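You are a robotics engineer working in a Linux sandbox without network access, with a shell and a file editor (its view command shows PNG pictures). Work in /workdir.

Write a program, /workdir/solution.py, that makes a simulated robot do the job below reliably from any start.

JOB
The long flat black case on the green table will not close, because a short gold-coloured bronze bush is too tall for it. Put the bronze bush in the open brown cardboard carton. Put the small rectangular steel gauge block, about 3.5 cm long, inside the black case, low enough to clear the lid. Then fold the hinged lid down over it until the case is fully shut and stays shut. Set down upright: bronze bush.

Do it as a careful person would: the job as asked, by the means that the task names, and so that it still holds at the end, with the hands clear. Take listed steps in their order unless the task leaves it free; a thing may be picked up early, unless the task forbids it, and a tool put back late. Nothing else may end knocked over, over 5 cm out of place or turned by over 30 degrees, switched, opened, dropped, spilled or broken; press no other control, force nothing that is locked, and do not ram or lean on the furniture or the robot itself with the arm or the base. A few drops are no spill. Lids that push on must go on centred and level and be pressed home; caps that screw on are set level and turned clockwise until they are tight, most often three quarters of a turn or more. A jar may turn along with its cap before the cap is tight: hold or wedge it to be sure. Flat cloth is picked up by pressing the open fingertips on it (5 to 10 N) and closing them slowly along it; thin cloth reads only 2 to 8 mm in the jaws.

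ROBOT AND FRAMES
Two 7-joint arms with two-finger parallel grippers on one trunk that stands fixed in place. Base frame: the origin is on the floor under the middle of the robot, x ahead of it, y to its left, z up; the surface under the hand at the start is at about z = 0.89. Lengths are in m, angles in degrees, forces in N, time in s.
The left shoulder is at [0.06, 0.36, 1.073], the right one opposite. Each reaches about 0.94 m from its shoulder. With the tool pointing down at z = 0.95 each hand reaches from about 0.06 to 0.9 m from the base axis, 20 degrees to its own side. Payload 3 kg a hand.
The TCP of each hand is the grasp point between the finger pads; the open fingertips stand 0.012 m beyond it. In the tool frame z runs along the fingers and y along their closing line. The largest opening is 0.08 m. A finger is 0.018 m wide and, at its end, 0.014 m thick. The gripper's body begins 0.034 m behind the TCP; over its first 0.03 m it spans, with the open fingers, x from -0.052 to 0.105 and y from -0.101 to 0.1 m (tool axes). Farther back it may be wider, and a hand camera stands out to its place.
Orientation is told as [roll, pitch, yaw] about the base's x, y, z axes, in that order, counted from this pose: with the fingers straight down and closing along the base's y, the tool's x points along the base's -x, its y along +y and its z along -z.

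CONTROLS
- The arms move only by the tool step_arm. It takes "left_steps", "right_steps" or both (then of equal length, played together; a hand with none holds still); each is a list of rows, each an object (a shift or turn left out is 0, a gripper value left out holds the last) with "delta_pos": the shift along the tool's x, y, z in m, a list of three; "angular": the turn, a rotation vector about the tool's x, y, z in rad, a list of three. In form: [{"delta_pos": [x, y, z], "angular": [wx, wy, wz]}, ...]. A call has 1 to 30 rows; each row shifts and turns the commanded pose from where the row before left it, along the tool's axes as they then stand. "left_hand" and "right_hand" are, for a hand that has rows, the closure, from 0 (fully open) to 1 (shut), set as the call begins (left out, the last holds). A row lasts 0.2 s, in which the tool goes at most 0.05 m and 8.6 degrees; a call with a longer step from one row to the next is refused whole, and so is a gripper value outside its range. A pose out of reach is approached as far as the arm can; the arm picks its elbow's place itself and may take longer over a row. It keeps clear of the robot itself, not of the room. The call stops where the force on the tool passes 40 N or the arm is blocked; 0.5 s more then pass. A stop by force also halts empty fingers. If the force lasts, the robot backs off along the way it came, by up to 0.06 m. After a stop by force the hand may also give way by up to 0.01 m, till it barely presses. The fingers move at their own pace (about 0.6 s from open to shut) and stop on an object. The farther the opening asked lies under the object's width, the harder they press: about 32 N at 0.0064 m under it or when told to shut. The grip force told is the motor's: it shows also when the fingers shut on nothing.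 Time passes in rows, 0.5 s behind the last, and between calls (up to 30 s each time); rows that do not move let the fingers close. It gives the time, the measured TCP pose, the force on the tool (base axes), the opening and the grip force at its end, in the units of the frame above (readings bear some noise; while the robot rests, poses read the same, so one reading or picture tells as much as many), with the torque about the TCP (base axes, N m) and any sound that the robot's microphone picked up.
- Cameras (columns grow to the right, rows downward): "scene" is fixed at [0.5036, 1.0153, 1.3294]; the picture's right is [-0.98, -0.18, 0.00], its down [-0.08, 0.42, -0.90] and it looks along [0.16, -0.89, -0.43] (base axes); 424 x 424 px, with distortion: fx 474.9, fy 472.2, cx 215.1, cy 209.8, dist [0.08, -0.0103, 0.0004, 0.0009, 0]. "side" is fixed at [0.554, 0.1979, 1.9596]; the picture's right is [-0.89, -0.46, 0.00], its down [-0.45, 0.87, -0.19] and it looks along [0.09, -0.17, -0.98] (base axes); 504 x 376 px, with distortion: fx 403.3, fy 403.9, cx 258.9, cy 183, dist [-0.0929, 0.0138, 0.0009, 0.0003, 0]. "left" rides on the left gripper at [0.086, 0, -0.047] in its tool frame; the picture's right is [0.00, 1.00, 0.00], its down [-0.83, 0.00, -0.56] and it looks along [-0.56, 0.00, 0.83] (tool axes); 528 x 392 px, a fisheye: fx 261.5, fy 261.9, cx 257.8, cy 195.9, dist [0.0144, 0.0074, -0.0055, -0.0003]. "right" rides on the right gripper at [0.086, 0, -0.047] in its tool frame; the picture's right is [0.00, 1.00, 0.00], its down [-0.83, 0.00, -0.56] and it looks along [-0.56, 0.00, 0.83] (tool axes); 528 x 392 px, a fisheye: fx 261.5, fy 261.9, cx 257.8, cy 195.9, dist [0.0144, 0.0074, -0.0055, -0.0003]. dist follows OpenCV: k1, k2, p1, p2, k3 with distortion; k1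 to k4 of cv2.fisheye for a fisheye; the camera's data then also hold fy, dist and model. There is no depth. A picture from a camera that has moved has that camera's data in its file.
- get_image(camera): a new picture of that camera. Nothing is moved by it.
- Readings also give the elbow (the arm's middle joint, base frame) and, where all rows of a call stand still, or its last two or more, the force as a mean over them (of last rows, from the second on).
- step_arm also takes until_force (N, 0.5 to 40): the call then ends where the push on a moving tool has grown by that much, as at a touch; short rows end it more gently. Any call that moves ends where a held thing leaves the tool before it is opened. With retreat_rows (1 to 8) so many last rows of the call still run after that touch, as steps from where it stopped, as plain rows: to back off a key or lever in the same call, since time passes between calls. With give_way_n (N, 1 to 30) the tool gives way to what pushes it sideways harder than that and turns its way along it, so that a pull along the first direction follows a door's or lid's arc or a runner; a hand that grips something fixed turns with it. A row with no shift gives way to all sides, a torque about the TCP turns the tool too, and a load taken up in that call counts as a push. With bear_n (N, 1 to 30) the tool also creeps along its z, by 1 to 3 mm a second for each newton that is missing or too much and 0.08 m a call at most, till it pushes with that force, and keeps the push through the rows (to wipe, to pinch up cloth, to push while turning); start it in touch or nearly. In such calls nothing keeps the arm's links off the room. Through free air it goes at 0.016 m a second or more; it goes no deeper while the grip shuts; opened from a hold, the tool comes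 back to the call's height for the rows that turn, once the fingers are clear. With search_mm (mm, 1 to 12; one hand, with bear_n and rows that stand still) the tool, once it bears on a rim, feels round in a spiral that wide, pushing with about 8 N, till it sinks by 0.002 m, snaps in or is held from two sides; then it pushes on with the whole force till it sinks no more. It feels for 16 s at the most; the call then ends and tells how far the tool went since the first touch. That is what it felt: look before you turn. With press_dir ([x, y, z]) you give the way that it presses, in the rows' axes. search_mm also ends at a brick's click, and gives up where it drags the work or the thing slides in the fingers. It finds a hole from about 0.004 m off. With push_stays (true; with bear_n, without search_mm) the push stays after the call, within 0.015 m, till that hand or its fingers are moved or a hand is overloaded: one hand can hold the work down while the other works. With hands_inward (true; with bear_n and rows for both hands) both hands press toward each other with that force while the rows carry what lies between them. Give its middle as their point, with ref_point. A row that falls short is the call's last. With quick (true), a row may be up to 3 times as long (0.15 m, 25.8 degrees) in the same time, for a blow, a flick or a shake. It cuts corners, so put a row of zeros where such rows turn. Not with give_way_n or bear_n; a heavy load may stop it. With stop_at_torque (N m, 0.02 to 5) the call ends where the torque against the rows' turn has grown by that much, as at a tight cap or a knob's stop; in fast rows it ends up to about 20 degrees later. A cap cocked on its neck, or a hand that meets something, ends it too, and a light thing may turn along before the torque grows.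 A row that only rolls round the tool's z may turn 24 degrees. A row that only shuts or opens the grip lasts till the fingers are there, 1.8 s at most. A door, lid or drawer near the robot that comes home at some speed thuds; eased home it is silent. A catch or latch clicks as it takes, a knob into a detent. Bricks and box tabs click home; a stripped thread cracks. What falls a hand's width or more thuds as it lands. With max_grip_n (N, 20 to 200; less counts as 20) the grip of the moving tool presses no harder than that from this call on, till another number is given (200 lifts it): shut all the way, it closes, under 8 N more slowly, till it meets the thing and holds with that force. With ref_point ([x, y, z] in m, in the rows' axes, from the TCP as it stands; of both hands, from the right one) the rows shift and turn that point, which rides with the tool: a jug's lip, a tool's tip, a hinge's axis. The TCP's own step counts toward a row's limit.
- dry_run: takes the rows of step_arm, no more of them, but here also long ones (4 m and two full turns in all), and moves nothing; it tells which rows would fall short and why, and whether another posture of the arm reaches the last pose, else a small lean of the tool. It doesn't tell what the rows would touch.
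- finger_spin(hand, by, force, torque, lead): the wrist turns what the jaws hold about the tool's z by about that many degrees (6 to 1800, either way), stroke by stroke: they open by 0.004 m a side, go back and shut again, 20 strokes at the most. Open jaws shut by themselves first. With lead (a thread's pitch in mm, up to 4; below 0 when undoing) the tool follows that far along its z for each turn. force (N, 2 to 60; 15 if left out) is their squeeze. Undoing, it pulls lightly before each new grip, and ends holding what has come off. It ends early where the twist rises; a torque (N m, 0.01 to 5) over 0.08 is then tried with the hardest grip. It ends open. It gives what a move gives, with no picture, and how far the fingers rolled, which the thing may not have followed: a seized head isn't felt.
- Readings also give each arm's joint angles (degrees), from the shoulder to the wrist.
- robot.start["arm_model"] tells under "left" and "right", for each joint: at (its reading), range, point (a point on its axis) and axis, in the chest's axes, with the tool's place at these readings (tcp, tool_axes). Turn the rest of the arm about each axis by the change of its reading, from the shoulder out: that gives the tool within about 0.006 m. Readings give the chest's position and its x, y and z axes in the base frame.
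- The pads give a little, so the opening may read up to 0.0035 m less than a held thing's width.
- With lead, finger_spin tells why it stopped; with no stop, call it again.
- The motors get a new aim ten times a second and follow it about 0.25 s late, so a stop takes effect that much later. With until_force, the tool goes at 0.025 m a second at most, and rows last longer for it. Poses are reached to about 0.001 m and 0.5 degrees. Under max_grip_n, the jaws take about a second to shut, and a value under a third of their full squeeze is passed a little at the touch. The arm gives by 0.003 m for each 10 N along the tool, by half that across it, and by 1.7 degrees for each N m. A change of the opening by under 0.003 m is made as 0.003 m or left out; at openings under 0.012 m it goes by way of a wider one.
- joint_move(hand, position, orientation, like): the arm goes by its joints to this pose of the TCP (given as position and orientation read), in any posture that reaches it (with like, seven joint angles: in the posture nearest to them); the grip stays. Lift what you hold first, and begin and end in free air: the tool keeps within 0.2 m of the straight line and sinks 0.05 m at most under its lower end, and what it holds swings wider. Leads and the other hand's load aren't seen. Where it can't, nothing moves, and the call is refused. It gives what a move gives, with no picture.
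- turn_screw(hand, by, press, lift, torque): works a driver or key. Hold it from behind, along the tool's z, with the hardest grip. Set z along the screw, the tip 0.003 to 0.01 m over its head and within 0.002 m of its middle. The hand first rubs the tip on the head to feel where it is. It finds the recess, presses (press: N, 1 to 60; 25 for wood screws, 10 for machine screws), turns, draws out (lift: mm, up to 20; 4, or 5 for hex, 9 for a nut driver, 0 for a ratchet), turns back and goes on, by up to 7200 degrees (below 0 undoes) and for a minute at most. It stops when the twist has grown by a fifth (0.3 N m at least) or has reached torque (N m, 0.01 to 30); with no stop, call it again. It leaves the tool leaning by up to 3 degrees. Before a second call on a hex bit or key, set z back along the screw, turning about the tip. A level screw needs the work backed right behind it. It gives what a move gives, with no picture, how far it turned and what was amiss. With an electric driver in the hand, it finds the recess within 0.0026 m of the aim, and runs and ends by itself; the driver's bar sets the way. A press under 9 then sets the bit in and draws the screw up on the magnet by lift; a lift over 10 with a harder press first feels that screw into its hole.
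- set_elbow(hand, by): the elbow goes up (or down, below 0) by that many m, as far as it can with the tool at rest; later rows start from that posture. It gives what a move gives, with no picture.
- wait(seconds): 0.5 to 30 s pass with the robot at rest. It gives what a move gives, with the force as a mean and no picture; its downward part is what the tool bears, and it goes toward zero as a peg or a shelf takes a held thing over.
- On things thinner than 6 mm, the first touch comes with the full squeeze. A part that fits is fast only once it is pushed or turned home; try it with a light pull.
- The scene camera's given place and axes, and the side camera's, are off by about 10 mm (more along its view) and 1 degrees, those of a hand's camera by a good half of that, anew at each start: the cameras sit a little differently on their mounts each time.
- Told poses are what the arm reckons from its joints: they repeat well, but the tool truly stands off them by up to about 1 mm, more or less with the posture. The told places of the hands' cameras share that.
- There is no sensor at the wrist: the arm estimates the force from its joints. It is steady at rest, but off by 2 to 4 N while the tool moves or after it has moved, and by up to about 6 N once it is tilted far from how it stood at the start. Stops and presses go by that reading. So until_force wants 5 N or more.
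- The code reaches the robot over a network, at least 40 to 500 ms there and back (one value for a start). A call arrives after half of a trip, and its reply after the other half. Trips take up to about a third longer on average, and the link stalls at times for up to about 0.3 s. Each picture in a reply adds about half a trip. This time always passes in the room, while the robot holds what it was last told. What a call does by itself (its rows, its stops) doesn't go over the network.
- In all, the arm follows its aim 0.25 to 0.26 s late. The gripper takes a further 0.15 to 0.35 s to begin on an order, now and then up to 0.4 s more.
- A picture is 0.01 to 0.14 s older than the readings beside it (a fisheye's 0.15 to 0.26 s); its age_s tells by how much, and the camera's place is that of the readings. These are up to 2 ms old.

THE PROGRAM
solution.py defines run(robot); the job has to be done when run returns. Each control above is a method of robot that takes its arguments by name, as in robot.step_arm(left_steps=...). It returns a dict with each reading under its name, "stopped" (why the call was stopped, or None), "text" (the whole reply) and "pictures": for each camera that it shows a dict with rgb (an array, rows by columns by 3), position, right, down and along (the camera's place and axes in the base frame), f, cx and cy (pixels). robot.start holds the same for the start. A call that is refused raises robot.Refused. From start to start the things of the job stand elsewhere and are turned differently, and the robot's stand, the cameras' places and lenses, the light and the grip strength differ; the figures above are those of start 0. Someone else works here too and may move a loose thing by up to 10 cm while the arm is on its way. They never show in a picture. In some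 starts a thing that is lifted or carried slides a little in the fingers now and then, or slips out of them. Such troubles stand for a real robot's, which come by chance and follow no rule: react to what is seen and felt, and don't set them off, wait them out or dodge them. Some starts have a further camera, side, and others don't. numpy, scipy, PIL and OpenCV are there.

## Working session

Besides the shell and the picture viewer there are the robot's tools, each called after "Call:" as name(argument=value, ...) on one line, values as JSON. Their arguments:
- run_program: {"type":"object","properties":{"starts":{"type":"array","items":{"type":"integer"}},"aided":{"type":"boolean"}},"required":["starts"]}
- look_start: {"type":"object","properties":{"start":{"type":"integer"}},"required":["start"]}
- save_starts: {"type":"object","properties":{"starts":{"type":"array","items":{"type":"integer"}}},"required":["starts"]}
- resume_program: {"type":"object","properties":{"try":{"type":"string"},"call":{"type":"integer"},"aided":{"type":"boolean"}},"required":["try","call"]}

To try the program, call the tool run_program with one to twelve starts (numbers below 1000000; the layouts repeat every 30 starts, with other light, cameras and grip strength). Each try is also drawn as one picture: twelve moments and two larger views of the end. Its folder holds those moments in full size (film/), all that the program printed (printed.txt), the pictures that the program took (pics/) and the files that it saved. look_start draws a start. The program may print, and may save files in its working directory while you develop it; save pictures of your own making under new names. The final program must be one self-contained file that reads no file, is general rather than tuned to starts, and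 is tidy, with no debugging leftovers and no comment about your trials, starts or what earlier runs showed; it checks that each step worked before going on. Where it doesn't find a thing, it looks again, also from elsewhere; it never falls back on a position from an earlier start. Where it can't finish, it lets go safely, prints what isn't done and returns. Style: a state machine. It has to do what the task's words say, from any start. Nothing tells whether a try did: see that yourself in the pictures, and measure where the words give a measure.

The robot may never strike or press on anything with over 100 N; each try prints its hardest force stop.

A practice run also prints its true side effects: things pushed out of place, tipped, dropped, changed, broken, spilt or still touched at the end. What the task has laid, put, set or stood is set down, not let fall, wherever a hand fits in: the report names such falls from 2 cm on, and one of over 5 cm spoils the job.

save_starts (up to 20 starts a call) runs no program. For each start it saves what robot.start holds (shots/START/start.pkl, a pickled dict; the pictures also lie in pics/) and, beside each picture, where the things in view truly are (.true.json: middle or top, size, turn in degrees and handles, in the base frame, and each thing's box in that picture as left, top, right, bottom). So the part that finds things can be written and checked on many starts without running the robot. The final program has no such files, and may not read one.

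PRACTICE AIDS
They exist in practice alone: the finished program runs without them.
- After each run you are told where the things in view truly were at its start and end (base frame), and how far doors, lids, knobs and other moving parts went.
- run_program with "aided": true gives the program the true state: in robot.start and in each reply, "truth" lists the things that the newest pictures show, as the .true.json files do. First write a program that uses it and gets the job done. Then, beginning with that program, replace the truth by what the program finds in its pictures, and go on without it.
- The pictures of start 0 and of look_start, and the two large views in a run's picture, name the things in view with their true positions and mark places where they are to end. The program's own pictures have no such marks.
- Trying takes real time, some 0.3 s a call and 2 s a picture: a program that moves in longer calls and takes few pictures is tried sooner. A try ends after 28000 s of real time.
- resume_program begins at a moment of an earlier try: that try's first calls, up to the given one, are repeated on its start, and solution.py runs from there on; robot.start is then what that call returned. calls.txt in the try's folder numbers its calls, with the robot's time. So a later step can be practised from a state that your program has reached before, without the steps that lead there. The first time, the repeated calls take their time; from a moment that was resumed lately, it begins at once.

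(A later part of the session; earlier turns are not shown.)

```bash
cd /workdir; cat > summ.py <<'E'
import json,glob,pickle,sys
import numpy as np
def things(s):
    T={}
    for f in sorted(glob.glob(f'shots/{s}/pics/*.true.json')):
        for t in json.load(open(f))['things']:
            T.setdefault(t['name'],t)
    return T
if __name__=='__main__':
  for s in range(30):
    try: st=pickle.load(open(f'shots/{s}/start.pkl','rb'))
    except Exception: continue
    T=things(s)
    print('==',s,list(st['pictures']),st['left_position'],st['right_position'],st['chest position'])
    for n,t in T.items():
        if n in('bronze bush','gauge block','black gauge case','open parts carton','marker pen'):
            print('   ',n,t['centre'],t['size'],t['yaw'],t['tilt'],t['foot_top_z'])
        elif n=='gauge case lid':
            print('   ',n,t['centre'],t['handles'],t['axis'],t['pivot'],t['now'],t['shut_open'])
    print('    others:',[(n,t.get('centre')) for n,t in T.items() if n not in('bronze bush','gauge block','black gauge case','open parts carton','marker pen','gauge case lid','parts carton','gauge case')])
E
python3 summ.py
```

```text
== 0 ['scene', 'right', 'left', 'side'] [0.4766, 0.2569, 1.1721] [0.5295, -0.2541, 1.183] [-0.0002, 0.0, 1.0731]
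    bronze bush [0.659, -0.065, 0.906] [0.023, 0.023, 0.025] 90.0 0 [0.894, 0.919]
    gauge block [0.909, 0.204, 0.897] [0.009, 0.035, 0.014] -111.0 0 [0.89, 0.904]
    gauge case lid [0.664, -0.134, 0.955] [[0.812, -0.128, 0.955]] [1.0, 0.05, 0.0] [0.662, -0.115, 0.908] 105.0 [0.0, 105.0]
    black gauge case [0.659, -0.065, 0.899] [0.1, 0.28, 0.018] 93.0 0 [0.89, 0.908]
    marker pen [0.751, 0.321, 0.902] [0.135, 0.02, 0.018] 116.0 0 [0.893, 0.911]
    open parts carton [0.742, 0.42, 0.92] [0.36, 0.17, 0.06] 93.0 0 [0.89, 0.95]
    others: [('red clipboard clip', [0.573, -0.182, 0.901]), ('red clipboard', [0.559, -0.312, 0.896]), ('job list sheet', [0.559, -0.325, 0.893]), ('packing list sheet', [0.861, -0.341, 0.89])]
== 1 ['scene', 'right', 'left', 'side'] [0.5623, 0.1535, 1.1978] [0.5366, -0.3174, 1.2121] [-0.0, 0.0, 1.0728]
    bronze bush [0.659, -0.065, 0.906] [0.023, 0.023, 0.025] 90.0 0 [0.894, 0.919]
    gauge block [0.734, -0.161, 0.897] [0.009, 0.035, 0.014] -43.0 0 [0.89, 0.904]
    gauge case lid [0.664, -0.134, 0.955] [[0.812, -0.128, 0.955]] [1.0, 0.05, 0.0] [0.662, -0.115, 0.908] 105.0 [0.0, 105.0]
    black gauge case [0.659, -0.065, 0.899] [0.1, 0.28, 0.018] 93.0 0 [0.89, 0.908]
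    marker pen [0.73, 0.359, 0.902] [0.135, 0.02, 0.018] 98.0 0 [0.893, 0.911]
    others: [('job list sheet', [0.559, -0.325, 0.893]), ('red clipboard', [0.559, -0.313, 0.896]), ('red clipboard clip', [0.573, -0.182, 0.901])]
== 2 ['scene', 'right', 'left', 'side'] [0.4916, 0.2974, 1.2176] [0.6183, -0.2334, 1.2088] [-0.0002, 0.0001, 1.073]
    bronze bush [0.659, -0.015, 0.906] [0.023, 0.023, 0.025] 90.0 0 [0.894, 0.919]
    gauge block [0.787, 0.173, 0.897] [0.009, 0.035, 0.014] 106.0 0 [0.89, 0.904]
    gauge case lid [0.664, -0.084, 0.955] [[0.812, -0.078, 0.955]] [1.0, 0.05, 0.0] [0.662, -0.065, 0.908] 105.0 [0.0, 105.0]
    open parts carton [0.665, 0.399, 0.92] [0.36, 0.17, 0.06] 158.0 0 [0.89, 0.95]
    black gauge case [0.659, -0.015, 0.899] [0.1, 0.28, 0.018] 93.0 0 [0.89, 0.908]
    marker pen [0.759, 0.366, 0.902] [0.135, 0.02, 0.018] -179.0 0 [0.893, 0.911]
    others: [('red clipboard', [0.559, -0.262, 0.896]), ('job list sheet', [0.559, -0.275, 0.893]), ('red clipboard clip', [0.573, -0.132, 0.901]), ('packing list sheet', [0.861, -0.291, 0.89]), ('stores slip', [0.859, -0.048, 0.89])]
== 3 ['scene', 'right', 'left', 'side'] [0.5992, 0.3523, 1.1728] [0.6099, -0.1934, 1.127] [0.0001, 0.0, 1.0729]
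    bronze bush [0.659, -0.015, 0.906] [0.023, 0.023, 0.025] 90.0 0 [0.894, 0.919]
    gauge block [0.902, 0.113, 0.897] [0.009, 0.035, 0.014] 27.0 0 [0.89, 0.904]
    gauge case lid [0.664, -0.084, 0.955] [[0.812, -0.078, 0.955]] [1.0, 0.05, 0.0] [0.662, -0.065, 0.908] 105.0 [0.0, 105.0]
    black gauge case [0.659, -0.015, 0.899] [0.1, 0.28, 0.018] 93.0 0 [0.89, 0.908]
    open parts carton [0.632, 0.504, 0.92] [0.36, 0.17, 0.06] -134.0 0 [0.89, 0.95]
    marker pen [0.697, 0.58, 0.902] [0.135, 0.02, 0.018] -111.0 0 [0.893, 0.911]
    others: [('red clipboard clip', [0.573, -0.132, 0.901]), ('red clipboard', [0.559, -0.262, 0.896]), ('job list sheet', [0.559, -0.275, 0.893]), ('packing list sheet', [0.861, -0.291, 0.89]), ('stores slip', [0.859, -0.048, 0.89])]
== 4 ['scene', 'right', 'left', 'side'] [0.4903, 0.2106, 1.173] [0.5519, -0.2671, 1.2156] [-0.0, -0.0, 1.0727]
    bronze bush [0.709, -0.065, 0.906] [0.023, 0.023, 0.025] 90.0 0 [0.894, 0.919]
    gauge block [0.912, 0.213, 0.897] [0.009, 0.035, 0.014] -157.0 0 [0.89, 0.904]
    gauge case lid [0.714, -0.134, 0.955] [[0.862, -0.128, 0.955]] [1.0, 0.05, 0.0] [0.712, -0.115, 0.908] 105.0 [0.0, 105.0]
    open parts carton [0.635, 0.324, 0.92] [0.36, 0.17, 0.06] -81.0 0 [0.89, 0.95]
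    marker pen [0.614, 0.422, 0.902] [0.135, 0.02, 0.018] -58.0 0 [0.893, 0.911]
    black gauge case [0.709, -0.065, 0.899] [0.1, 0.28, 0.018] 93.0 0 [0.89, 0.908]
    others: [('red clipboard', [0.609, -0.312, 0.896]), ('job list sheet', [0.609, -0.325, 0.893]), ('red clipboard clip', [0.623, -0.182, 0.901])]
== 5 ['scene', 'right', 'left', 'side'] [0.6522, 0.2361, 1.2172] [0.5363, -0.2563, 1.2214] [-0.0, -0.0, 1.073]
    bronze bush [0.659, -0.065, 0.906] [0.023, 0.023, 0.025] 90.0 0 [0.894, 0.919]
    gauge block [0.833, 0.116, 0.897] [0.009, 0.035, 0.014] 20.0 0 [0.89, 0.904]
    gauge case lid [0.664, -0.134, 0.955] [[0.812, -0.128, 0.955]] [1.0, 0.05, 0.0] [0.662, -0.115, 0.908] 105.0 [0.0, 105.0]
    open parts carton [0.62, 0.244, 0.92] [0.36, 0.17, 0.06] -90.0 0 [0.89, 0.95]
    marker pen [0.614, 0.344, 0.902] [0.135, 0.02, 0.018] -67.0 0 [0.893, 0.911]
    black gauge case [0.659, -0.065, 0.899] [0.1, 0.28, 0.018] 93.0 0 [0.89, 0.908]
    others: [('red clipboard clip', [0.573, -0.182, 0.901]), ('red clipboard', [0.559, -0.312, 0.896]), ('job list sheet', [0.559, -0.325, 0.893])]
== 6 ['scene', 'right', 'left', 'side'] [0.5725, 0.3325, 1.2321] [0.6367, -0.261, 1.2022] [-0.0001, 0.0, 1.0728]
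    bronze bush [0.659, -0.015, 0.906] [0.023, 0.023, 0.025] 90.0 0 [0.894, 0.919]
    gauge block [0.859, 0.21, 0.897] [0.009, 0.035, 0.014] -91.0 0 [0.89, 0.904]
    gauge case lid [0.664, -0.084, 0.955] [[0.812, -0.078, 0.955]] [1.0, 0.05, 0.0] [0.662, -0.065, 0.908] 105.0 [0.0, 105.0]
    open parts carton [0.551, 0.272, 0.92] [0.36, 0.17, 0.06] 85.0 0 [0.89, 0.95]
    marker pen [0.548, 0.172, 0.902] [0.135, 0.02, 0.018] 108.0 0 [0.893, 0.911]
    black gauge case [0.659, -0.015, 0.899] [0.1, 0.28, 0.018] 93.0 0 [0.89, 0.908]
    others: [('job list sheet', [0.559, -0.275, 0.893]), ('red clipboard', [0.559, -0.263, 0.896]), ('red clipboard clip', [0.573, -0.132, 0.901]), ('packing list sheet', [0.86, -0.292, 0.89]), ('stores slip', [0.859, -0.048, 0.89])]
== 7 ['scene', 'right', 'left', 'side'] [0.5092, 0.1657, 1.1949] [0.4799, -0.2215, 1.1749] [-0.0, 0.0001, 1.0731]
    bronze bush [0.659, -0.065, 0.906] [0.023, 0.023, 0.025] 90.0 0 [0.894, 0.919]
    gauge block [0.784, -0.153, 0.897] [0.009, 0.035, 0.014] -172.0 0 [0.89, 0.904]
    gauge case lid [0.664, -0.134, 0.955] [[0.812, -0.128, 0.955]] [1.0, 0.05, 0.0] [0.662, -0.115, 0.908] 105.0 [0.0, 105.0]
    open parts carton [0.696, 0.291, 0.92] [0.36, 0.17, 0.06] 177.0 0 [0.89, 0.95]
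    black gauge case [0.659, -0.065, 0.899] [0.1, 0.28, 0.018] 93.0 0 [0.89, 0.908]
    marker pen [0.796, 0.291, 0.902] [0.135, 0.02, 0.018] -160.0 0 [0.893, 0.911]
    others: [('red clipboard clip', [0.573, -0.182, 0.901]), ('red clipboard', [0.559, -0.312, 0.896]), ('job list sheet', [0.559, -0.325, 0.893])]
== 8 ['scene', 'right', 'left', 'side'] [0.5859, 0.328, 1.2331] [0.5337, -0.1711, 1.2338] [0.0001, 0.0001, 1.0729]
    bronze bush [0.709, -0.015, 0.906] [0.023, 0.023, 0.025] 90.0 0 [0.894, 0.919]
    gauge block [0.885, 0.271, 0.897] [0.009, 0.035, 0.014] 65.0 0 [0.89, 0.904]
    gauge case lid [0.714, -0.084, 0.955] [[0.862, -0.078, 0.955]] [1.0, 0.05, 0.0] [0.712, -0.065, 0.908] 105.0 [0.0, 105.0]
    open parts carton [0.771, 0.482, 0.92] [0.36, 0.17, 0.06] -89.0 0 [0.89, 0.95]
    black gauge case [0.709, -0.015, 0.899] [0.1, 0.28, 0.018] 93.0 0 [0.89, 0.908]
    others: [('red clipboard clip', [0.623, -0.132, 0.901]), ('red clipboard', [0.609, -0.263, 0.896]), ('job list sheet', [0.609, -0.275, 0.893])]
== 9 ['scene', 'right', 'left', 'side'] [0.6011, 0.325, 1.2184] [0.4734, -0.2167, 1.2034] [0.0001, 0.0001, 1.0729]
    bronze bush [0.659, -0.065, 0.906] [0.023, 0.023, 0.025] 90.0 0 [0.894, 0.919]
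    gauge block [0.864, 0.148, 0.897] [0.009, 0.035, 0.014] -90.0 0 [0.89, 0.904]
    gauge case lid [0.664, -0.134, 0.955] [[0.812, -0.128, 0.955]] [1.0, 0.05, 0.0] [0.662, -0.115, 0.908] 105.0 [0.0, 105.0]
    open parts carton [0.635, 0.398, 0.92] [0.36, 0.17, 0.06] -161.0 0 [0.89, 0.95]
    marker pen [0.728, 0.435, 0.902] [0.135, 0.02, 0.018] -138.0 0 [0.893, 0.911]
    black gauge case [0.659, -0.065, 0.899] [0.1, 0.28, 0.018] 93.0 0 [0.89, 0.908]
    others: [('red clipboard clip', [0.573, -0.182, 0.901]), ('red clipboard', [0.559, -0.312, 0.896]), ('job list sheet', [0.559, -0.325, 0.893])]
== 10 ['scene', 'right', 'left', 'side'] [0.595, 0.2746, 1.2085] [0.5193, -0.2312, 1.1753] [0.0, -0.0, 1.0729]
    bronze bush [0.659, -0.065, 0.906] [0.023, 0.023, 0.025] 90.0 0 [0.894, 0.919]
    gauge block [0.835, 0.081, 0.897] [0.009, 0.035, 0.014] -98.0 0 [0.89, 0.904]
    gauge case lid [0.664, -0.134, 0.955] [[0.812, -0.128, 0.955]] [1.0, 0.05, 0.0] [0.662, -0.115, 0.908] 105.0 [0.0, 105.0]
    open parts carton [0.638, 0.397, 0.92] [0.36, 0.17, 0.06] -105.0 0 [0.89, 0.95]
    black gauge case [0.659, -0.065, 0.899] [0.1, 0.28, 0.018] 93.0 0 [0.89, 0.908]
    marker pen [0.659, 0.495, 0.902] [0.135, 0.02, 0.018] -82.0 0 [0.893, 0.911]
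    others: [('red clipboard clip', [0.573, -0.182, 0.901]), ('red clipboard', [0.559, -0.312, 0.896]), ('job list sheet', [0.559, -0.325, 0.893])]
== 11 ['scene', 'right', 'left', 'side'] [0.4809, -0.0647, 1.2048] [0.4546, -0.4734, 1.1954] [-0.0001, 0.0001, 1.0728]
    bronze bush [0.42, -0.513, 0.906] [0.023, 0.023, 0.025] 45.0 0 [0.894, 0.919]
    gauge block [0.632, -0.492, 0.897] [0.009, 0.035, 0.014] -151.0 0 [0.89, 0.904]
    gauge case lid [0.375, -0.564, 0.955] [[0.483, -0.665, 0.955]] [0.74, -0.67, 0.0] [0.386, -0.55, 0.908] 105.0 [0.0, 105.0]
    black gauge case [0.42, -0.513, 0.899] [0.1, 0.28, 0.018] 48.0 0 [0.89, 0.908]
    marker pen [0.645, -0.146, 0.902] [0.135, 0.02, 0.018] 24.0 0 [0.893, 0.911]
    open parts carton [0.745, -0.139, 0.92] [0.36, 0.17, 0.06] 1.0 0 [0.89, 0.95]
    others: [('red clipboard clip', [0.276, -0.534, 0.901]), ('stores slip', [0.538, -0.677, 0.89]), ('lid', [0.657, -0.828, 1.09]), ('red clipboard', [0.174, -0.616, 0.896]), ('job list sheet', [0.165, -0.625, 0.893])]
== 12 ['scene', 'right', 'left', 'side'] [0.5937, 0.2979, 1.1939] [0.5209, -0.2077, 1.2197] [0.0, -0.0001, 1.073]
    bronze bush [0.659, -0.015, 0.906] [0.023, 0.023, 0.025] 90.0 0 [0.894, 0.919]
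    gauge block [0.924, 0.032, 0.897] [0.009, 0.035, 0.014] -160.0 0 [0.89, 0.904]
    gauge case lid [0.664, -0.084, 0.955] [[0.812, -0.078, 0.955]] [1.0, 0.05, 0.0] [0.662, -0.065, 0.908] 105.0 [0.0, 105.0]
    open parts carton [0.573, 0.271, 0.92] [0.36, 0.17, 0.06] 68.0 0 [0.89, 0.95]
    marker pen [0.541, 0.177, 0.902] [0.135, 0.02, 0.018] 91.0 0 [0.893, 0.911]
    black gauge case [0.659, -0.015, 0.899] [0.1, 0.28, 0.018] 93.0 0 [0.89, 0.908]
    others: [('red clipboard clip', [0.573, -0.132, 0.901]), ('red clipboard', [0.559, -0.262, 0.896]), ('job list sheet', [0.559, -0.275, 0.893])]
== 13 ['scene', 'right', 'left', 'side'] [0.5785, 0.2597, 1.1571] [0.4748, -0.2132, 1.136] [-0.0001, -0.0001, 1.0729]
    bronze bush [0.659, -0.065, 0.906] [0.023, 0.023, 0.025] 90.0 0 [0.894, 0.919]
    gauge block [0.794, 0.037, 0.897] [0.009, 0.035, 0.014] -55.0 0 [0.89, 0.904]
    gauge case lid [0.664, -0.134, 0.955] [[0.812, -0.128, 0.955]] [1.0, 0.05, 0.0] [0.662, -0.115, 0.908] 105.0 [0.0, 105.0]
    marker pen [0.558, 0.179, 0.902] [0.135, 0.02, 0.018] 22.0 0 [0.893, 0.911]
    open parts carton [0.658, 0.183, 0.92] [0.36, 0.17, 0.06] -1.0 0 [0.89, 0.95]
    black gauge case [0.659, -0.065, 0.899] [0.1, 0.28, 0.018] 93.0 0 [0.89, 0.908]
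    others: [('red clipboard clip', [0.573, -0.182, 0.901]), ('red clipboard', [0.559, -0.313, 0.896]), ('job list sheet', [0.559, -0.325, 0.893])]
== 14 ['scene', 'right', 'left', 'side'] [0.5351, 0.2424, 1.1342] [0.5654, -0.3019, 1.1581] [0.0001, 0.0, 1.0731]
    bronze bush [0.659, -0.065, 0.906] [0.023, 0.023, 0.025] 90.0 0 [0.894, 0.919]
    gauge block [0.714, 0.044, 0.897] [0.009, 0.035, 0.014] -129.0 0 [0.89, 0.904]
    gauge case lid [0.664, -0.134, 0.955] [[0.812, -0.128, 0.955]] [1.0, 0.05, 0.0] [0.662, -0.115, 0.908] 105.0 [0.0, 105.0]
    open parts carton [0.565, 0.281, 0.92] [0.36, 0.17, 0.06] -74.0 0 [0.89, 0.95]
    marker pen [0.533, 0.376, 0.902] [0.135, 0.02, 0.018] -51.0 0 [0.893, 0.911]
    black gauge case [0.659, -0.065, 0.899] [0.1, 0.28, 0.018] 93.0 0 [0.89, 0.908]
    others: [('job list sheet', [0.559, -0.325, 0.893]), ('red clipboard', [0.559, -0.313, 0.896]), ('red clipboard clip', [0.573, -0.182, 0.901]), ('packing list sheet', [0.86, -0.342, 0.89]), ('stores slip', [0.859, -0.098, 0.89])]
== 15 ['scene', 'right', 'left', 'side'] [0.562, 0.2014, 1.2137] [0.661, -0.2021, 1.1287] [0.0, 0.0, 1.0731]
    bronze bush [0.659, -0.065, 0.906] [0.023, 0.023, 0.025] 90.0 0 [0.894, 0.919]
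    gauge block [0.868, 0.131, 0.897] [0.009, 0.035, 0.014] 159.0 0 [0.89, 0.904]
    gauge case lid [0.664, -0.134, 0.955] [[0.812, -0.128, 0.955]] [1.0, 0.05, 0.0] [0.662, -0.115, 0.908] 105.0 [0.0, 105.0]
    black gauge case [0.659, -0.065, 0.899] [0.1, 0.28, 0.018] 93.0 0 [0.89, 0.908]
    open parts carton [0.652, 0.455, 0.92] [0.36, 0.17, 0.06] -42.0 0 [0.89, 0.95]
    marker pen [0.574, 0.518, 0.902] [0.135, 0.02, 0.018] -19.0 0 [0.893, 0.911]
    others: [('red clipboard clip', [0.573, -0.182, 0.901]), ('red clipboard', [0.559, -0.312, 0.896]), ('job list sheet', [0.559, -0.325, 0.893]), ('stores slip', [0.859, -0.098, 0.89]), ('packing list sheet', [0.861, -0.341, 0.89]), ('lid', [1.051, -0.12, 1.09]), ('water bottle', [1.051, -0.12, 0.991])]
== 16 ['scene', 'right', 'left', 'side'] [0.5249, 0.1703, 1.1343] [0.5884, -0.3151, 1.1651] [-0.0, 0.0002, 1.0729]
    bronze bush [0.709, -0.065, 0.906] [0.023, 0.023, 0.025] 90.0 0 [0.894, 0.919]
    gauge block [0.898, -0.171, 0.897] [0.009, 0.035, 0.014] 115.0 0 [0.89, 0.904]
    gauge case lid [0.714, -0.134, 0.955] [[0.862, -0.128, 0.955]] [1.0, 0.05, 0.0] [0.712, -0.115, 0.908] 105.0 [0.0, 105.0]
    open parts carton [0.719, 0.4, 0.92] [0.36, 0.17, 0.06] -80.0 0 [0.89, 0.95]
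    black gauge case [0.709, -0.065, 0.899] [0.1, 0.28, 0.018] 93.0 0 [0.89, 0.908]
    marker pen [0.697, 0.498, 0.902] [0.135, 0.02, 0.018] -57.0 0 [0.893, 0.911]
    others: [('job list sheet', [0.609, -0.325, 0.893]), ('red clipboard', [0.609, -0.312, 0.896]), ('red clipboard clip', [0.623, -0.182, 0.901]), ('packing list sheet', [0.911, -0.341, 0.89])]
== 17 ['scene', 'right', 'left', 'side'] [0.4869, 0.2362, 1.2032] [0.6349, -0.1903, 1.2046] [-0.0, 0.0001, 1.073]
    bronze bush [0.659, -0.065, 0.906] [0.023, 0.023, 0.025] 90.0 0 [0.894, 0.919]
    gauge block [0.719, 0.208, 0.897] [0.009, 0.035, 0.014] -95.0 0 [0.89, 0.904]
    gauge case lid [0.664, -0.134, 0.955] [[0.812, -0.128, 0.955]] [1.0, 0.05, 0.0] [0.662, -0.115, 0.908] 105.0 [0.0, 105.0]
    black gauge case [0.659, -0.065, 0.899] [0.1, 0.28, 0.018] 93.0 0 [0.89, 0.908]
    open parts carton [0.646, 0.429, 0.92] [0.36, 0.17, 0.06] -73.0 0 [0.89, 0.95]
    marker pen [0.612, 0.523, 0.902] [0.135, 0.02, 0.018] -50.0 0 [0.893, 0.911]
    others: [('red clipboard clip', [0.573, -0.182, 0.901]), ('red clipboard', [0.559, -0.313, 0.896]), ('job list sheet', [0.559, -0.325, 0.893]), ('stores slip', [0.859, -0.098, 0.89]), ('packing list sheet', [0.86, -0.342, 0.89]), ('lid', [1.051, -0.121, 1.09])]
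== 18 ['scene', 'right', 'left', 'side'] [0.5957, 0.2556, 1.2242] [0.543, -0.2076, 1.2176] [-0.0001, -0.0001, 1.073]
    bronze bush [0.659, -0.065, 0.906] [0.023, 0.023, 0.025] 90.0 0 [0.894, 0.919]
    gauge block [0.899, 0.025, 0.897] [0.009, 0.035, 0.014] -140.0 0 [0.89, 0.904]
    gauge case lid [0.664, -0.134, 0.955] [[0.812, -0.128, 0.955]] [1.0, 0.05, 0.0] [0.662, -0.115, 0.908] 105.0 [0.0, 105.0]
    open parts carton [0.691, 0.157, 0.92] [0.36, 0.17, 0.06] -176.0 0 [0.89, 0.95]
    black gauge case [0.659, -0.065, 0.899] [0.1, 0.28, 0.018] 93.0 0 [0.89, 0.908]
    marker pen [0.79, 0.169, 0.902] [0.135, 0.02, 0.018] -153.0 0 [0.893, 0.911]
    others: [('red clipboard clip', [0.573, -0.182, 0.901]), ('red clipboard', [0.559, -0.313, 0.896]), ('job list sheet', [0.559, -0.325, 0.893])]
== 19 ['scene', 'right', 'left', 'side'] [0.4735, 0.2197, 1.2326] [0.4959, -0.2015, 1.21] [-0.0, 0.0001, 1.073]
    bronze bush [0.659, -0.015, 0.906] [0.023, 0.023, 0.025] 90.0 0 [0.894, 0.919]
    gauge block [0.807, 0.216, 0.897] [0.009, 0.035, 0.014] -4.0 0 [0.89, 0.904]
    gauge case lid [0.664, -0.084, 0.955] [[0.812, -0.078, 0.955]] [1.0, 0.05, 0.0] [0.662, -0.065, 0.908] 105.0 [0.0, 105.0]
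    marker pen [0.583, 0.199, 0.902] [0.135, 0.02, 0.018] 100.0 0 [0.893, 0.911]
    open parts carton [0.6, 0.298, 0.92] [0.36, 0.17, 0.06] 77.0 0 [0.89, 0.95]
    black gauge case [0.659, -0.015, 0.899] [0.1, 0.28, 0.018] 93.0 0 [0.89, 0.908]
    others: [('red clipboard clip', [0.573, -0.132, 0.901]), ('red clipboard', [0.559, -0.263, 0.896]), ('job list sheet', [0.559, -0.275, 0.893])]
== 20 ['scene', 'right', 'left', 'side'] [0.4953, 0.168, 1.2219] [0.5975, -0.3124, 1.21] [-0.0001, -0.0001, 1.0732]
    bronze bush [0.659, -0.065, 0.906] [0.023, 0.023, 0.025] 90.0 0 [0.894, 0.919]
    gauge block [0.822, 0.111, 0.897] [0.009, 0.035, 0.014] 39.0 0 [0.89, 0.904]
    gauge case lid [0.664, -0.134, 0.955] [[0.812, -0.128, 0.955]] [1.0, 0.05, 0.0] [0.662, -0.115, 0.908] 105.0 [0.0, 105.0]
    black gauge case [0.659, -0.065, 0.899] [0.1, 0.28, 0.018] 93.0 0 [0.89, 0.908]
    open parts carton [0.6, 0.42, 0.92] [0.36, 0.17, 0.06] -49.0 0 [0.89, 0.95]
    others: [('job list sheet', [0.559, -0.325, 0.893]), ('red clipboard', [0.559, -0.313, 0.896]), ('red clipboard clip', [0.573, -0.182, 0.901]), ('packing list sheet', [0.86, -0.342, 0.89])]
== 21 ['scene', 'right', 'left', 'side'] [0.4952, 0.2652, 1.1725] [0.5611, -0.2141, 1.2087] [-0.0, -0.0002, 1.073]
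    bronze bush [0.659, -0.065, 0.906] [0.023, 0.023, 0.025] 90.0 0 [0.894, 0.919]
    gauge block [0.907, 0.147, 0.897] [0.009, 0.035, 0.014] 177.0 0 [0.89, 0.904]
    gauge case lid [0.664, -0.134, 0.955] [[0.812, -0.128, 0.955]] [1.0, 0.05, 0.0] [0.662, -0.115, 0.908] 105.0 [0.0, 105.0]
    marker pen [0.623, 0.241, 0.902] [0.135, 0.02, 0.018] 117.0 0 [0.893, 0.911]
    open parts carton [0.612, 0.34, 0.92] [0.36, 0.17, 0.06] 93.0 0 [0.89, 0.95]
    black gauge case [0.659, -0.065, 0.899] [0.1, 0.28, 0.018] 93.0 0 [0.89, 0.908]
    others: [('red clipboard clip', [0.573, -0.182, 0.901]), ('red clipboard', [0.559, -0.313, 0.896]), ('job list sheet', [0.559, -0.325, 0.893])]
== 22 ['scene', 'right', 'left', 'side'] [0.5369, 0.206, 1.1281] [0.5725, -0.3539, 1.19] [-0.0, -0.0001, 1.0728]
    bronze bush [0.659, -0.115, 0.906] [0.023, 0.023, 0.025] 90.0 0 [0.894, 0.919]
    gauge block [0.71, -0.018, 0.897] [0.009, 0.035, 0.014] 80.0 0 [0.89, 0.904]
    gauge case lid [0.664, -0.184, 0.955] [[0.812, -0.178, 0.955]] [1.0, 0.05, 0.0] [0.662, -0.165, 0.908] 105.0 [0.0, 105.0]
    marker pen [0.759, 0.26, 0.902] [0.135, 0.02, 0.018] 108.0 0 [0.893, 0.911]
    open parts carton [0.763, 0.36, 0.92] [0.36, 0.17, 0.06] 85.0 0 [0.89, 0.95]
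    black gauge case [0.659, -0.115, 0.899] [0.1, 0.28, 0.018] 93.0 0 [0.89, 0.908]
    others: [('job list sheet', [0.559, -0.375, 0.893]), ('red clipboard', [0.559, -0.363, 0.896]), ('red clipboard clip', [0.573, -0.232, 0.901]), ('packing list sheet', [0.86, -0.392, 0.89])]
== 23 ['scene', 'right', 'left', 'side'] [0.5056, 0.2466, 1.2312] [0.5509, -0.1499, 1.1935] [0.0, 0.0002, 1.073]
    bronze bush [0.659, -0.015, 0.906] [0.023, 0.023, 0.025] 90.0 0 [0.894, 0.919]
    gauge block [0.662, 0.073, 0.897] [0.009, 0.035, 0.014] 98.0 0 [0.89, 0.904]
    gauge case lid [0.664, -0.084, 0.955] [[0.812, -0.078, 0.955]] [1.0, 0.05, 0.0] [0.662, -0.065, 0.908] 105.0 [0.0, 105.0]
    black gauge case [0.659, -0.015, 0.899] [0.1, 0.28, 0.018] 93.0 0 [0.89, 0.908]
    others: [('red clipboard clip', [0.573, -0.132, 0.901]), ('red clipboard', [0.559, -0.263, 0.896]), ('job list sheet', [0.559, -0.275, 0.893]), ('stores slip', [0.859, -0.048, 0.89])]
== 24 ['scene', 'right', 'left', 'side'] [0.575, 0.158, 1.2248] [0.5732, -0.2098, 1.2044] [0.0001, -0.0001, 1.0729]
    bronze bush [0.709, -0.065, 0.906] [0.023, 0.023, 0.025] 90.0 0 [0.894, 0.919]
    gauge block [0.708, 0.027, 0.897] [0.009, 0.035, 0.014] 8.0 0 [0.89, 0.904]
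    gauge case lid [0.714, -0.134, 0.955] [[0.862, -0.128, 0.955]] [1.0, 0.05, 0.0] [0.712, -0.115, 0.908] 105.0 [0.0, 105.0]
    marker pen [0.647, 0.152, 0.902] [0.135, 0.02, 0.018] 116.0 0 [0.893, 0.911]
    open parts carton [0.636, 0.251, 0.92] [0.36, 0.17, 0.06] 93.0 0 [0.89, 0.95]
    black gauge case [0.709, -0.065, 0.899] [0.1, 0.28, 0.018] 93.0 0 [0.89, 0.908]
    others: [('red clipboard clip', [0.623, -0.182, 0.901]), ('red clipboard', [0.609, -0.313, 0.896]), ('job list sheet', [0.609, -0.325, 0.893])]
== 25 ['scene', 'right', 'left', 'side'] [0.5518, 0.1315, 1.1924] [0.5554, -0.4021, 1.1485] [0.0003, -0.0001, 1.073]
    bronze bush [0.659, -0.165, 0.906] [0.023, 0.023, 0.025] 90.0 0 [0.894, 0.919]
    gauge block [0.756, -0.249, 0.897] [0.009, 0.035, 0.014] 90.0 0 [0.89, 0.904]
    gauge case lid [0.664, -0.234, 0.955] [[0.812, -0.228, 0.955]] [1.0, 0.05, 0.0] [0.662, -0.215, 0.908] 105.0 [0.0, 105.0]
    open parts carton [0.666, 0.236, 0.92] [0.36, 0.17, 0.06] 130.0 0 [0.89, 0.95]
    marker pen [0.734, 0.163, 0.902] [0.135, 0.02, 0.018] 153.0 0 [0.893, 0.911]
    black gauge case [0.659, -0.165, 0.899] [0.1, 0.28, 0.018] 93.0 0 [0.89, 0.908]
    others: [('job list sheet', [0.559, -0.425, 0.893]), ('red clipboard', [0.559, -0.413, 0.896]), ('red clipboard clip', [0.573, -0.282, 0.901]), ('packing list sheet', [0.86, -0.442, 0.89]), ('stores slip', [0.859, -0.198, 0.89])]
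== 26 ['scene', 'right', 'left', 'side'] [0.5235, 0.2027, 1.1272] [0.5816, -0.2338, 1.2139] [0.0001, -0.0002, 1.0731]
    bronze bush [0.659, -0.115, 0.906] [0.023, 0.023, 0.025] 90.0 0 [0.894, 0.919]
    gauge block [0.869, 0.185, 0.897] [0.009, 0.035, 0.014] 107.0 0 [0.89, 0.904]
    gauge case lid [0.664, -0.184, 0.955] [[0.812, -0.178, 0.955]] [1.0, 0.05, 0.0] [0.662, -0.165, 0.908] 105.0 [0.0, 105.0]
    marker pen [0.737, 0.323, 0.902] [0.135, 0.02, 0.018] 145.0 0 [0.893, 0.911]
    open parts carton [0.68, 0.405, 0.92] [0.36, 0.17, 0.06] 122.0 0 [0.89, 0.95]
    black gauge case [0.659, -0.115, 0.899] [0.1, 0.28, 0.018] 93.0 0 [0.89, 0.908]
    others: [('red clipboard clip', [0.573, -0.232, 0.901]), ('red clipboard', [0.559, -0.362, 0.896]), ('job list sheet', [0.559, -0.375, 0.893]), ('stores slip', [0.859, -0.148, 0.89])]
== 27 ['scene', 'right', 'left', 'side'] [0.508, 0.2944, 1.2113] [0.5987, -0.3055, 1.2212] [0.0002, 0.0001, 1.0729]
    bronze bush [0.659, -0.015, 0.906] [0.023, 0.023, 0.025] 90.0 0 [0.894, 0.919]
    gauge block [0.769, 0.081, 0.897] [0.009, 0.035, 0.014] -54.0 0 [0.89, 0.904]
    gauge case lid [0.664, -0.084, 0.955] [[0.812, -0.078, 0.955]] [1.0, 0.05, 0.0] [0.662, -0.065, 0.908] 105.0 [0.0, 105.0]
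    marker pen [0.584, 0.225, 0.902] [0.135, 0.02, 0.018] 31.0 0 [0.893, 0.911]
    open parts carton [0.682, 0.243, 0.92] [0.36, 0.17, 0.06] 7.0 0 [0.89, 0.95]
    black gauge case [0.659, -0.015, 0.899] [0.1, 0.28, 0.018] 93.0 0 [0.89, 0.908]
    others: [('job list sheet', [0.559, -0.275, 0.893]), ('red clipboard', [0.559, -0.263, 0.896]), ('red clipboard clip', [0.573, -0.132, 0.901]), ('packing list sheet', [0.86, -0.292, 0.89])]
== 28 ['scene', 'right', 'left', 'side'] [0.5202, 0.2584, 1.1568] [0.5329, -0.1797, 1.1713] [-0.0, 0.0, 1.0729]
    bronze bush [0.709, -0.065, 0.906] [0.023, 0.023, 0.025] 90.0 0 [0.894, 0.919]
    gauge block [0.852, 0.159, 0.897] [0.009, 0.035, 0.014] 109.0 0 [0.89, 0.904]
    gauge case lid [0.714, -0.134, 0.955] [[0.862, -0.128, 0.955]] [1.0, 0.05, 0.0] [0.712, -0.115, 0.908] 105.0 [0.0, 105.0]
    black gauge case [0.709, -0.065, 0.899] [0.1, 0.28, 0.018] 93.0 0 [0.89, 0.908]
    open parts carton [0.694, 0.466, 0.92] [0.36, 0.17, 0.06] -100.0 0 [0.89, 0.95]
    marker pen [0.705, 0.565, 0.902] [0.135, 0.02, 0.018] -76.0 0 [0.893, 0.911]
    others: [('red clipboard clip', [0.623, -0.182, 0.901]), ('red clipboard', [0.609, -0.313, 0.896]), ('job list sheet', [0.609, -0.325, 0.893])]
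== 29 ['scene', 'right', 'left', 'side'] [0.5743, 0.2216, 1.1467] [0.4748, -0.1997, 1.2162] [0.0, -0.0, 1.0729]
    bronze bush [0.659, -0.065, 0.906] [0.023, 0.023, 0.025] 90.0 0 [0.894, 0.919]
    gauge block [0.76, 0.067, 0.897] [0.009, 0.035, 0.014] 3.0 0 [0.89, 0.904]
    gauge case lid [0.664, -0.134, 0.955] [[0.812, -0.128, 0.955]] [1.0, 0.05, 0.0] [0.662, -0.115, 0.908] 105.0 [0.0, 105.0]
    marker pen [0.565, 0.283, 0.902] [0.135, 0.02, 0.018] 113.0 0 [0.893, 0.911]
    open parts carton [0.56, 0.383, 0.92] [0.36, 0.17, 0.06] 90.0 0 [0.89, 0.95]
    black gauge case [0.659, -0.065, 0.899] [0.1, 0.28, 0.018] 93.0 0 [0.89, 0.908]
    others: [('red clipboard clip', [0.573, -0.182, 0.901]), ('red clipboard', [0.559, -0.312, 0.896]), ('job list sheet', [0.559, -0.325, 0.893])]
```

```bash
cd /workdir; cat > mont.py <<'E'
import cv2,numpy as np,sys,pickle
def mont(ims,cols,scale=1.0,labels=None):
    h=max(i.shape[0] for i in ims);w=max(i.shape[1] for i in ims)
    rows=(len(ims)+cols-1)//cols
    M=np.zeros((rows*h,cols*w,3),np.uint8)
    for k,i in enumerate(ims):
        i=i.copy()
        if labels: cv2.putText(i,str(labels[k]),(5,20),0,0.7,(0,255,255),2)
        M[k//cols*h:k//cols*h+i.shape[0],k%cols*w:k%cols*w+i.shape[1]]=i
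    if scale!=1: M=cv2.resize(M,None,fx=scale,fy=scale,interpolation=cv2.INTER_AREA if scale<1 else cv2.INTER_CUBIC)
    return M
if __name__=='__main__':
    cam=sys.argv[1]; ss=[int(x) for x in sys.argv[3:]]
    ims=[pickle.load(open(f'shots/{s}/start.pkl','rb'))['pictures'][cam]['rgb'][:,:,::-1] for s in ss]
    cv2.imwrite(sys.argv[2],mont(ims,3,1,ss))
E
python3 mont.py side pics/m_side.png 1 7 11 13 18 25 23 16 12; python3 mont.py left pics/m_left.png 1 7 11 13 18 25 23 16 12;  python3 mont.py right pics/m_right.png 1 7 11 13 18 25 23 16 12; python3 mont.py scene pics/m_scene.png 1 7 11 13 18 25 23 16 12
```

```text
(no output)
```

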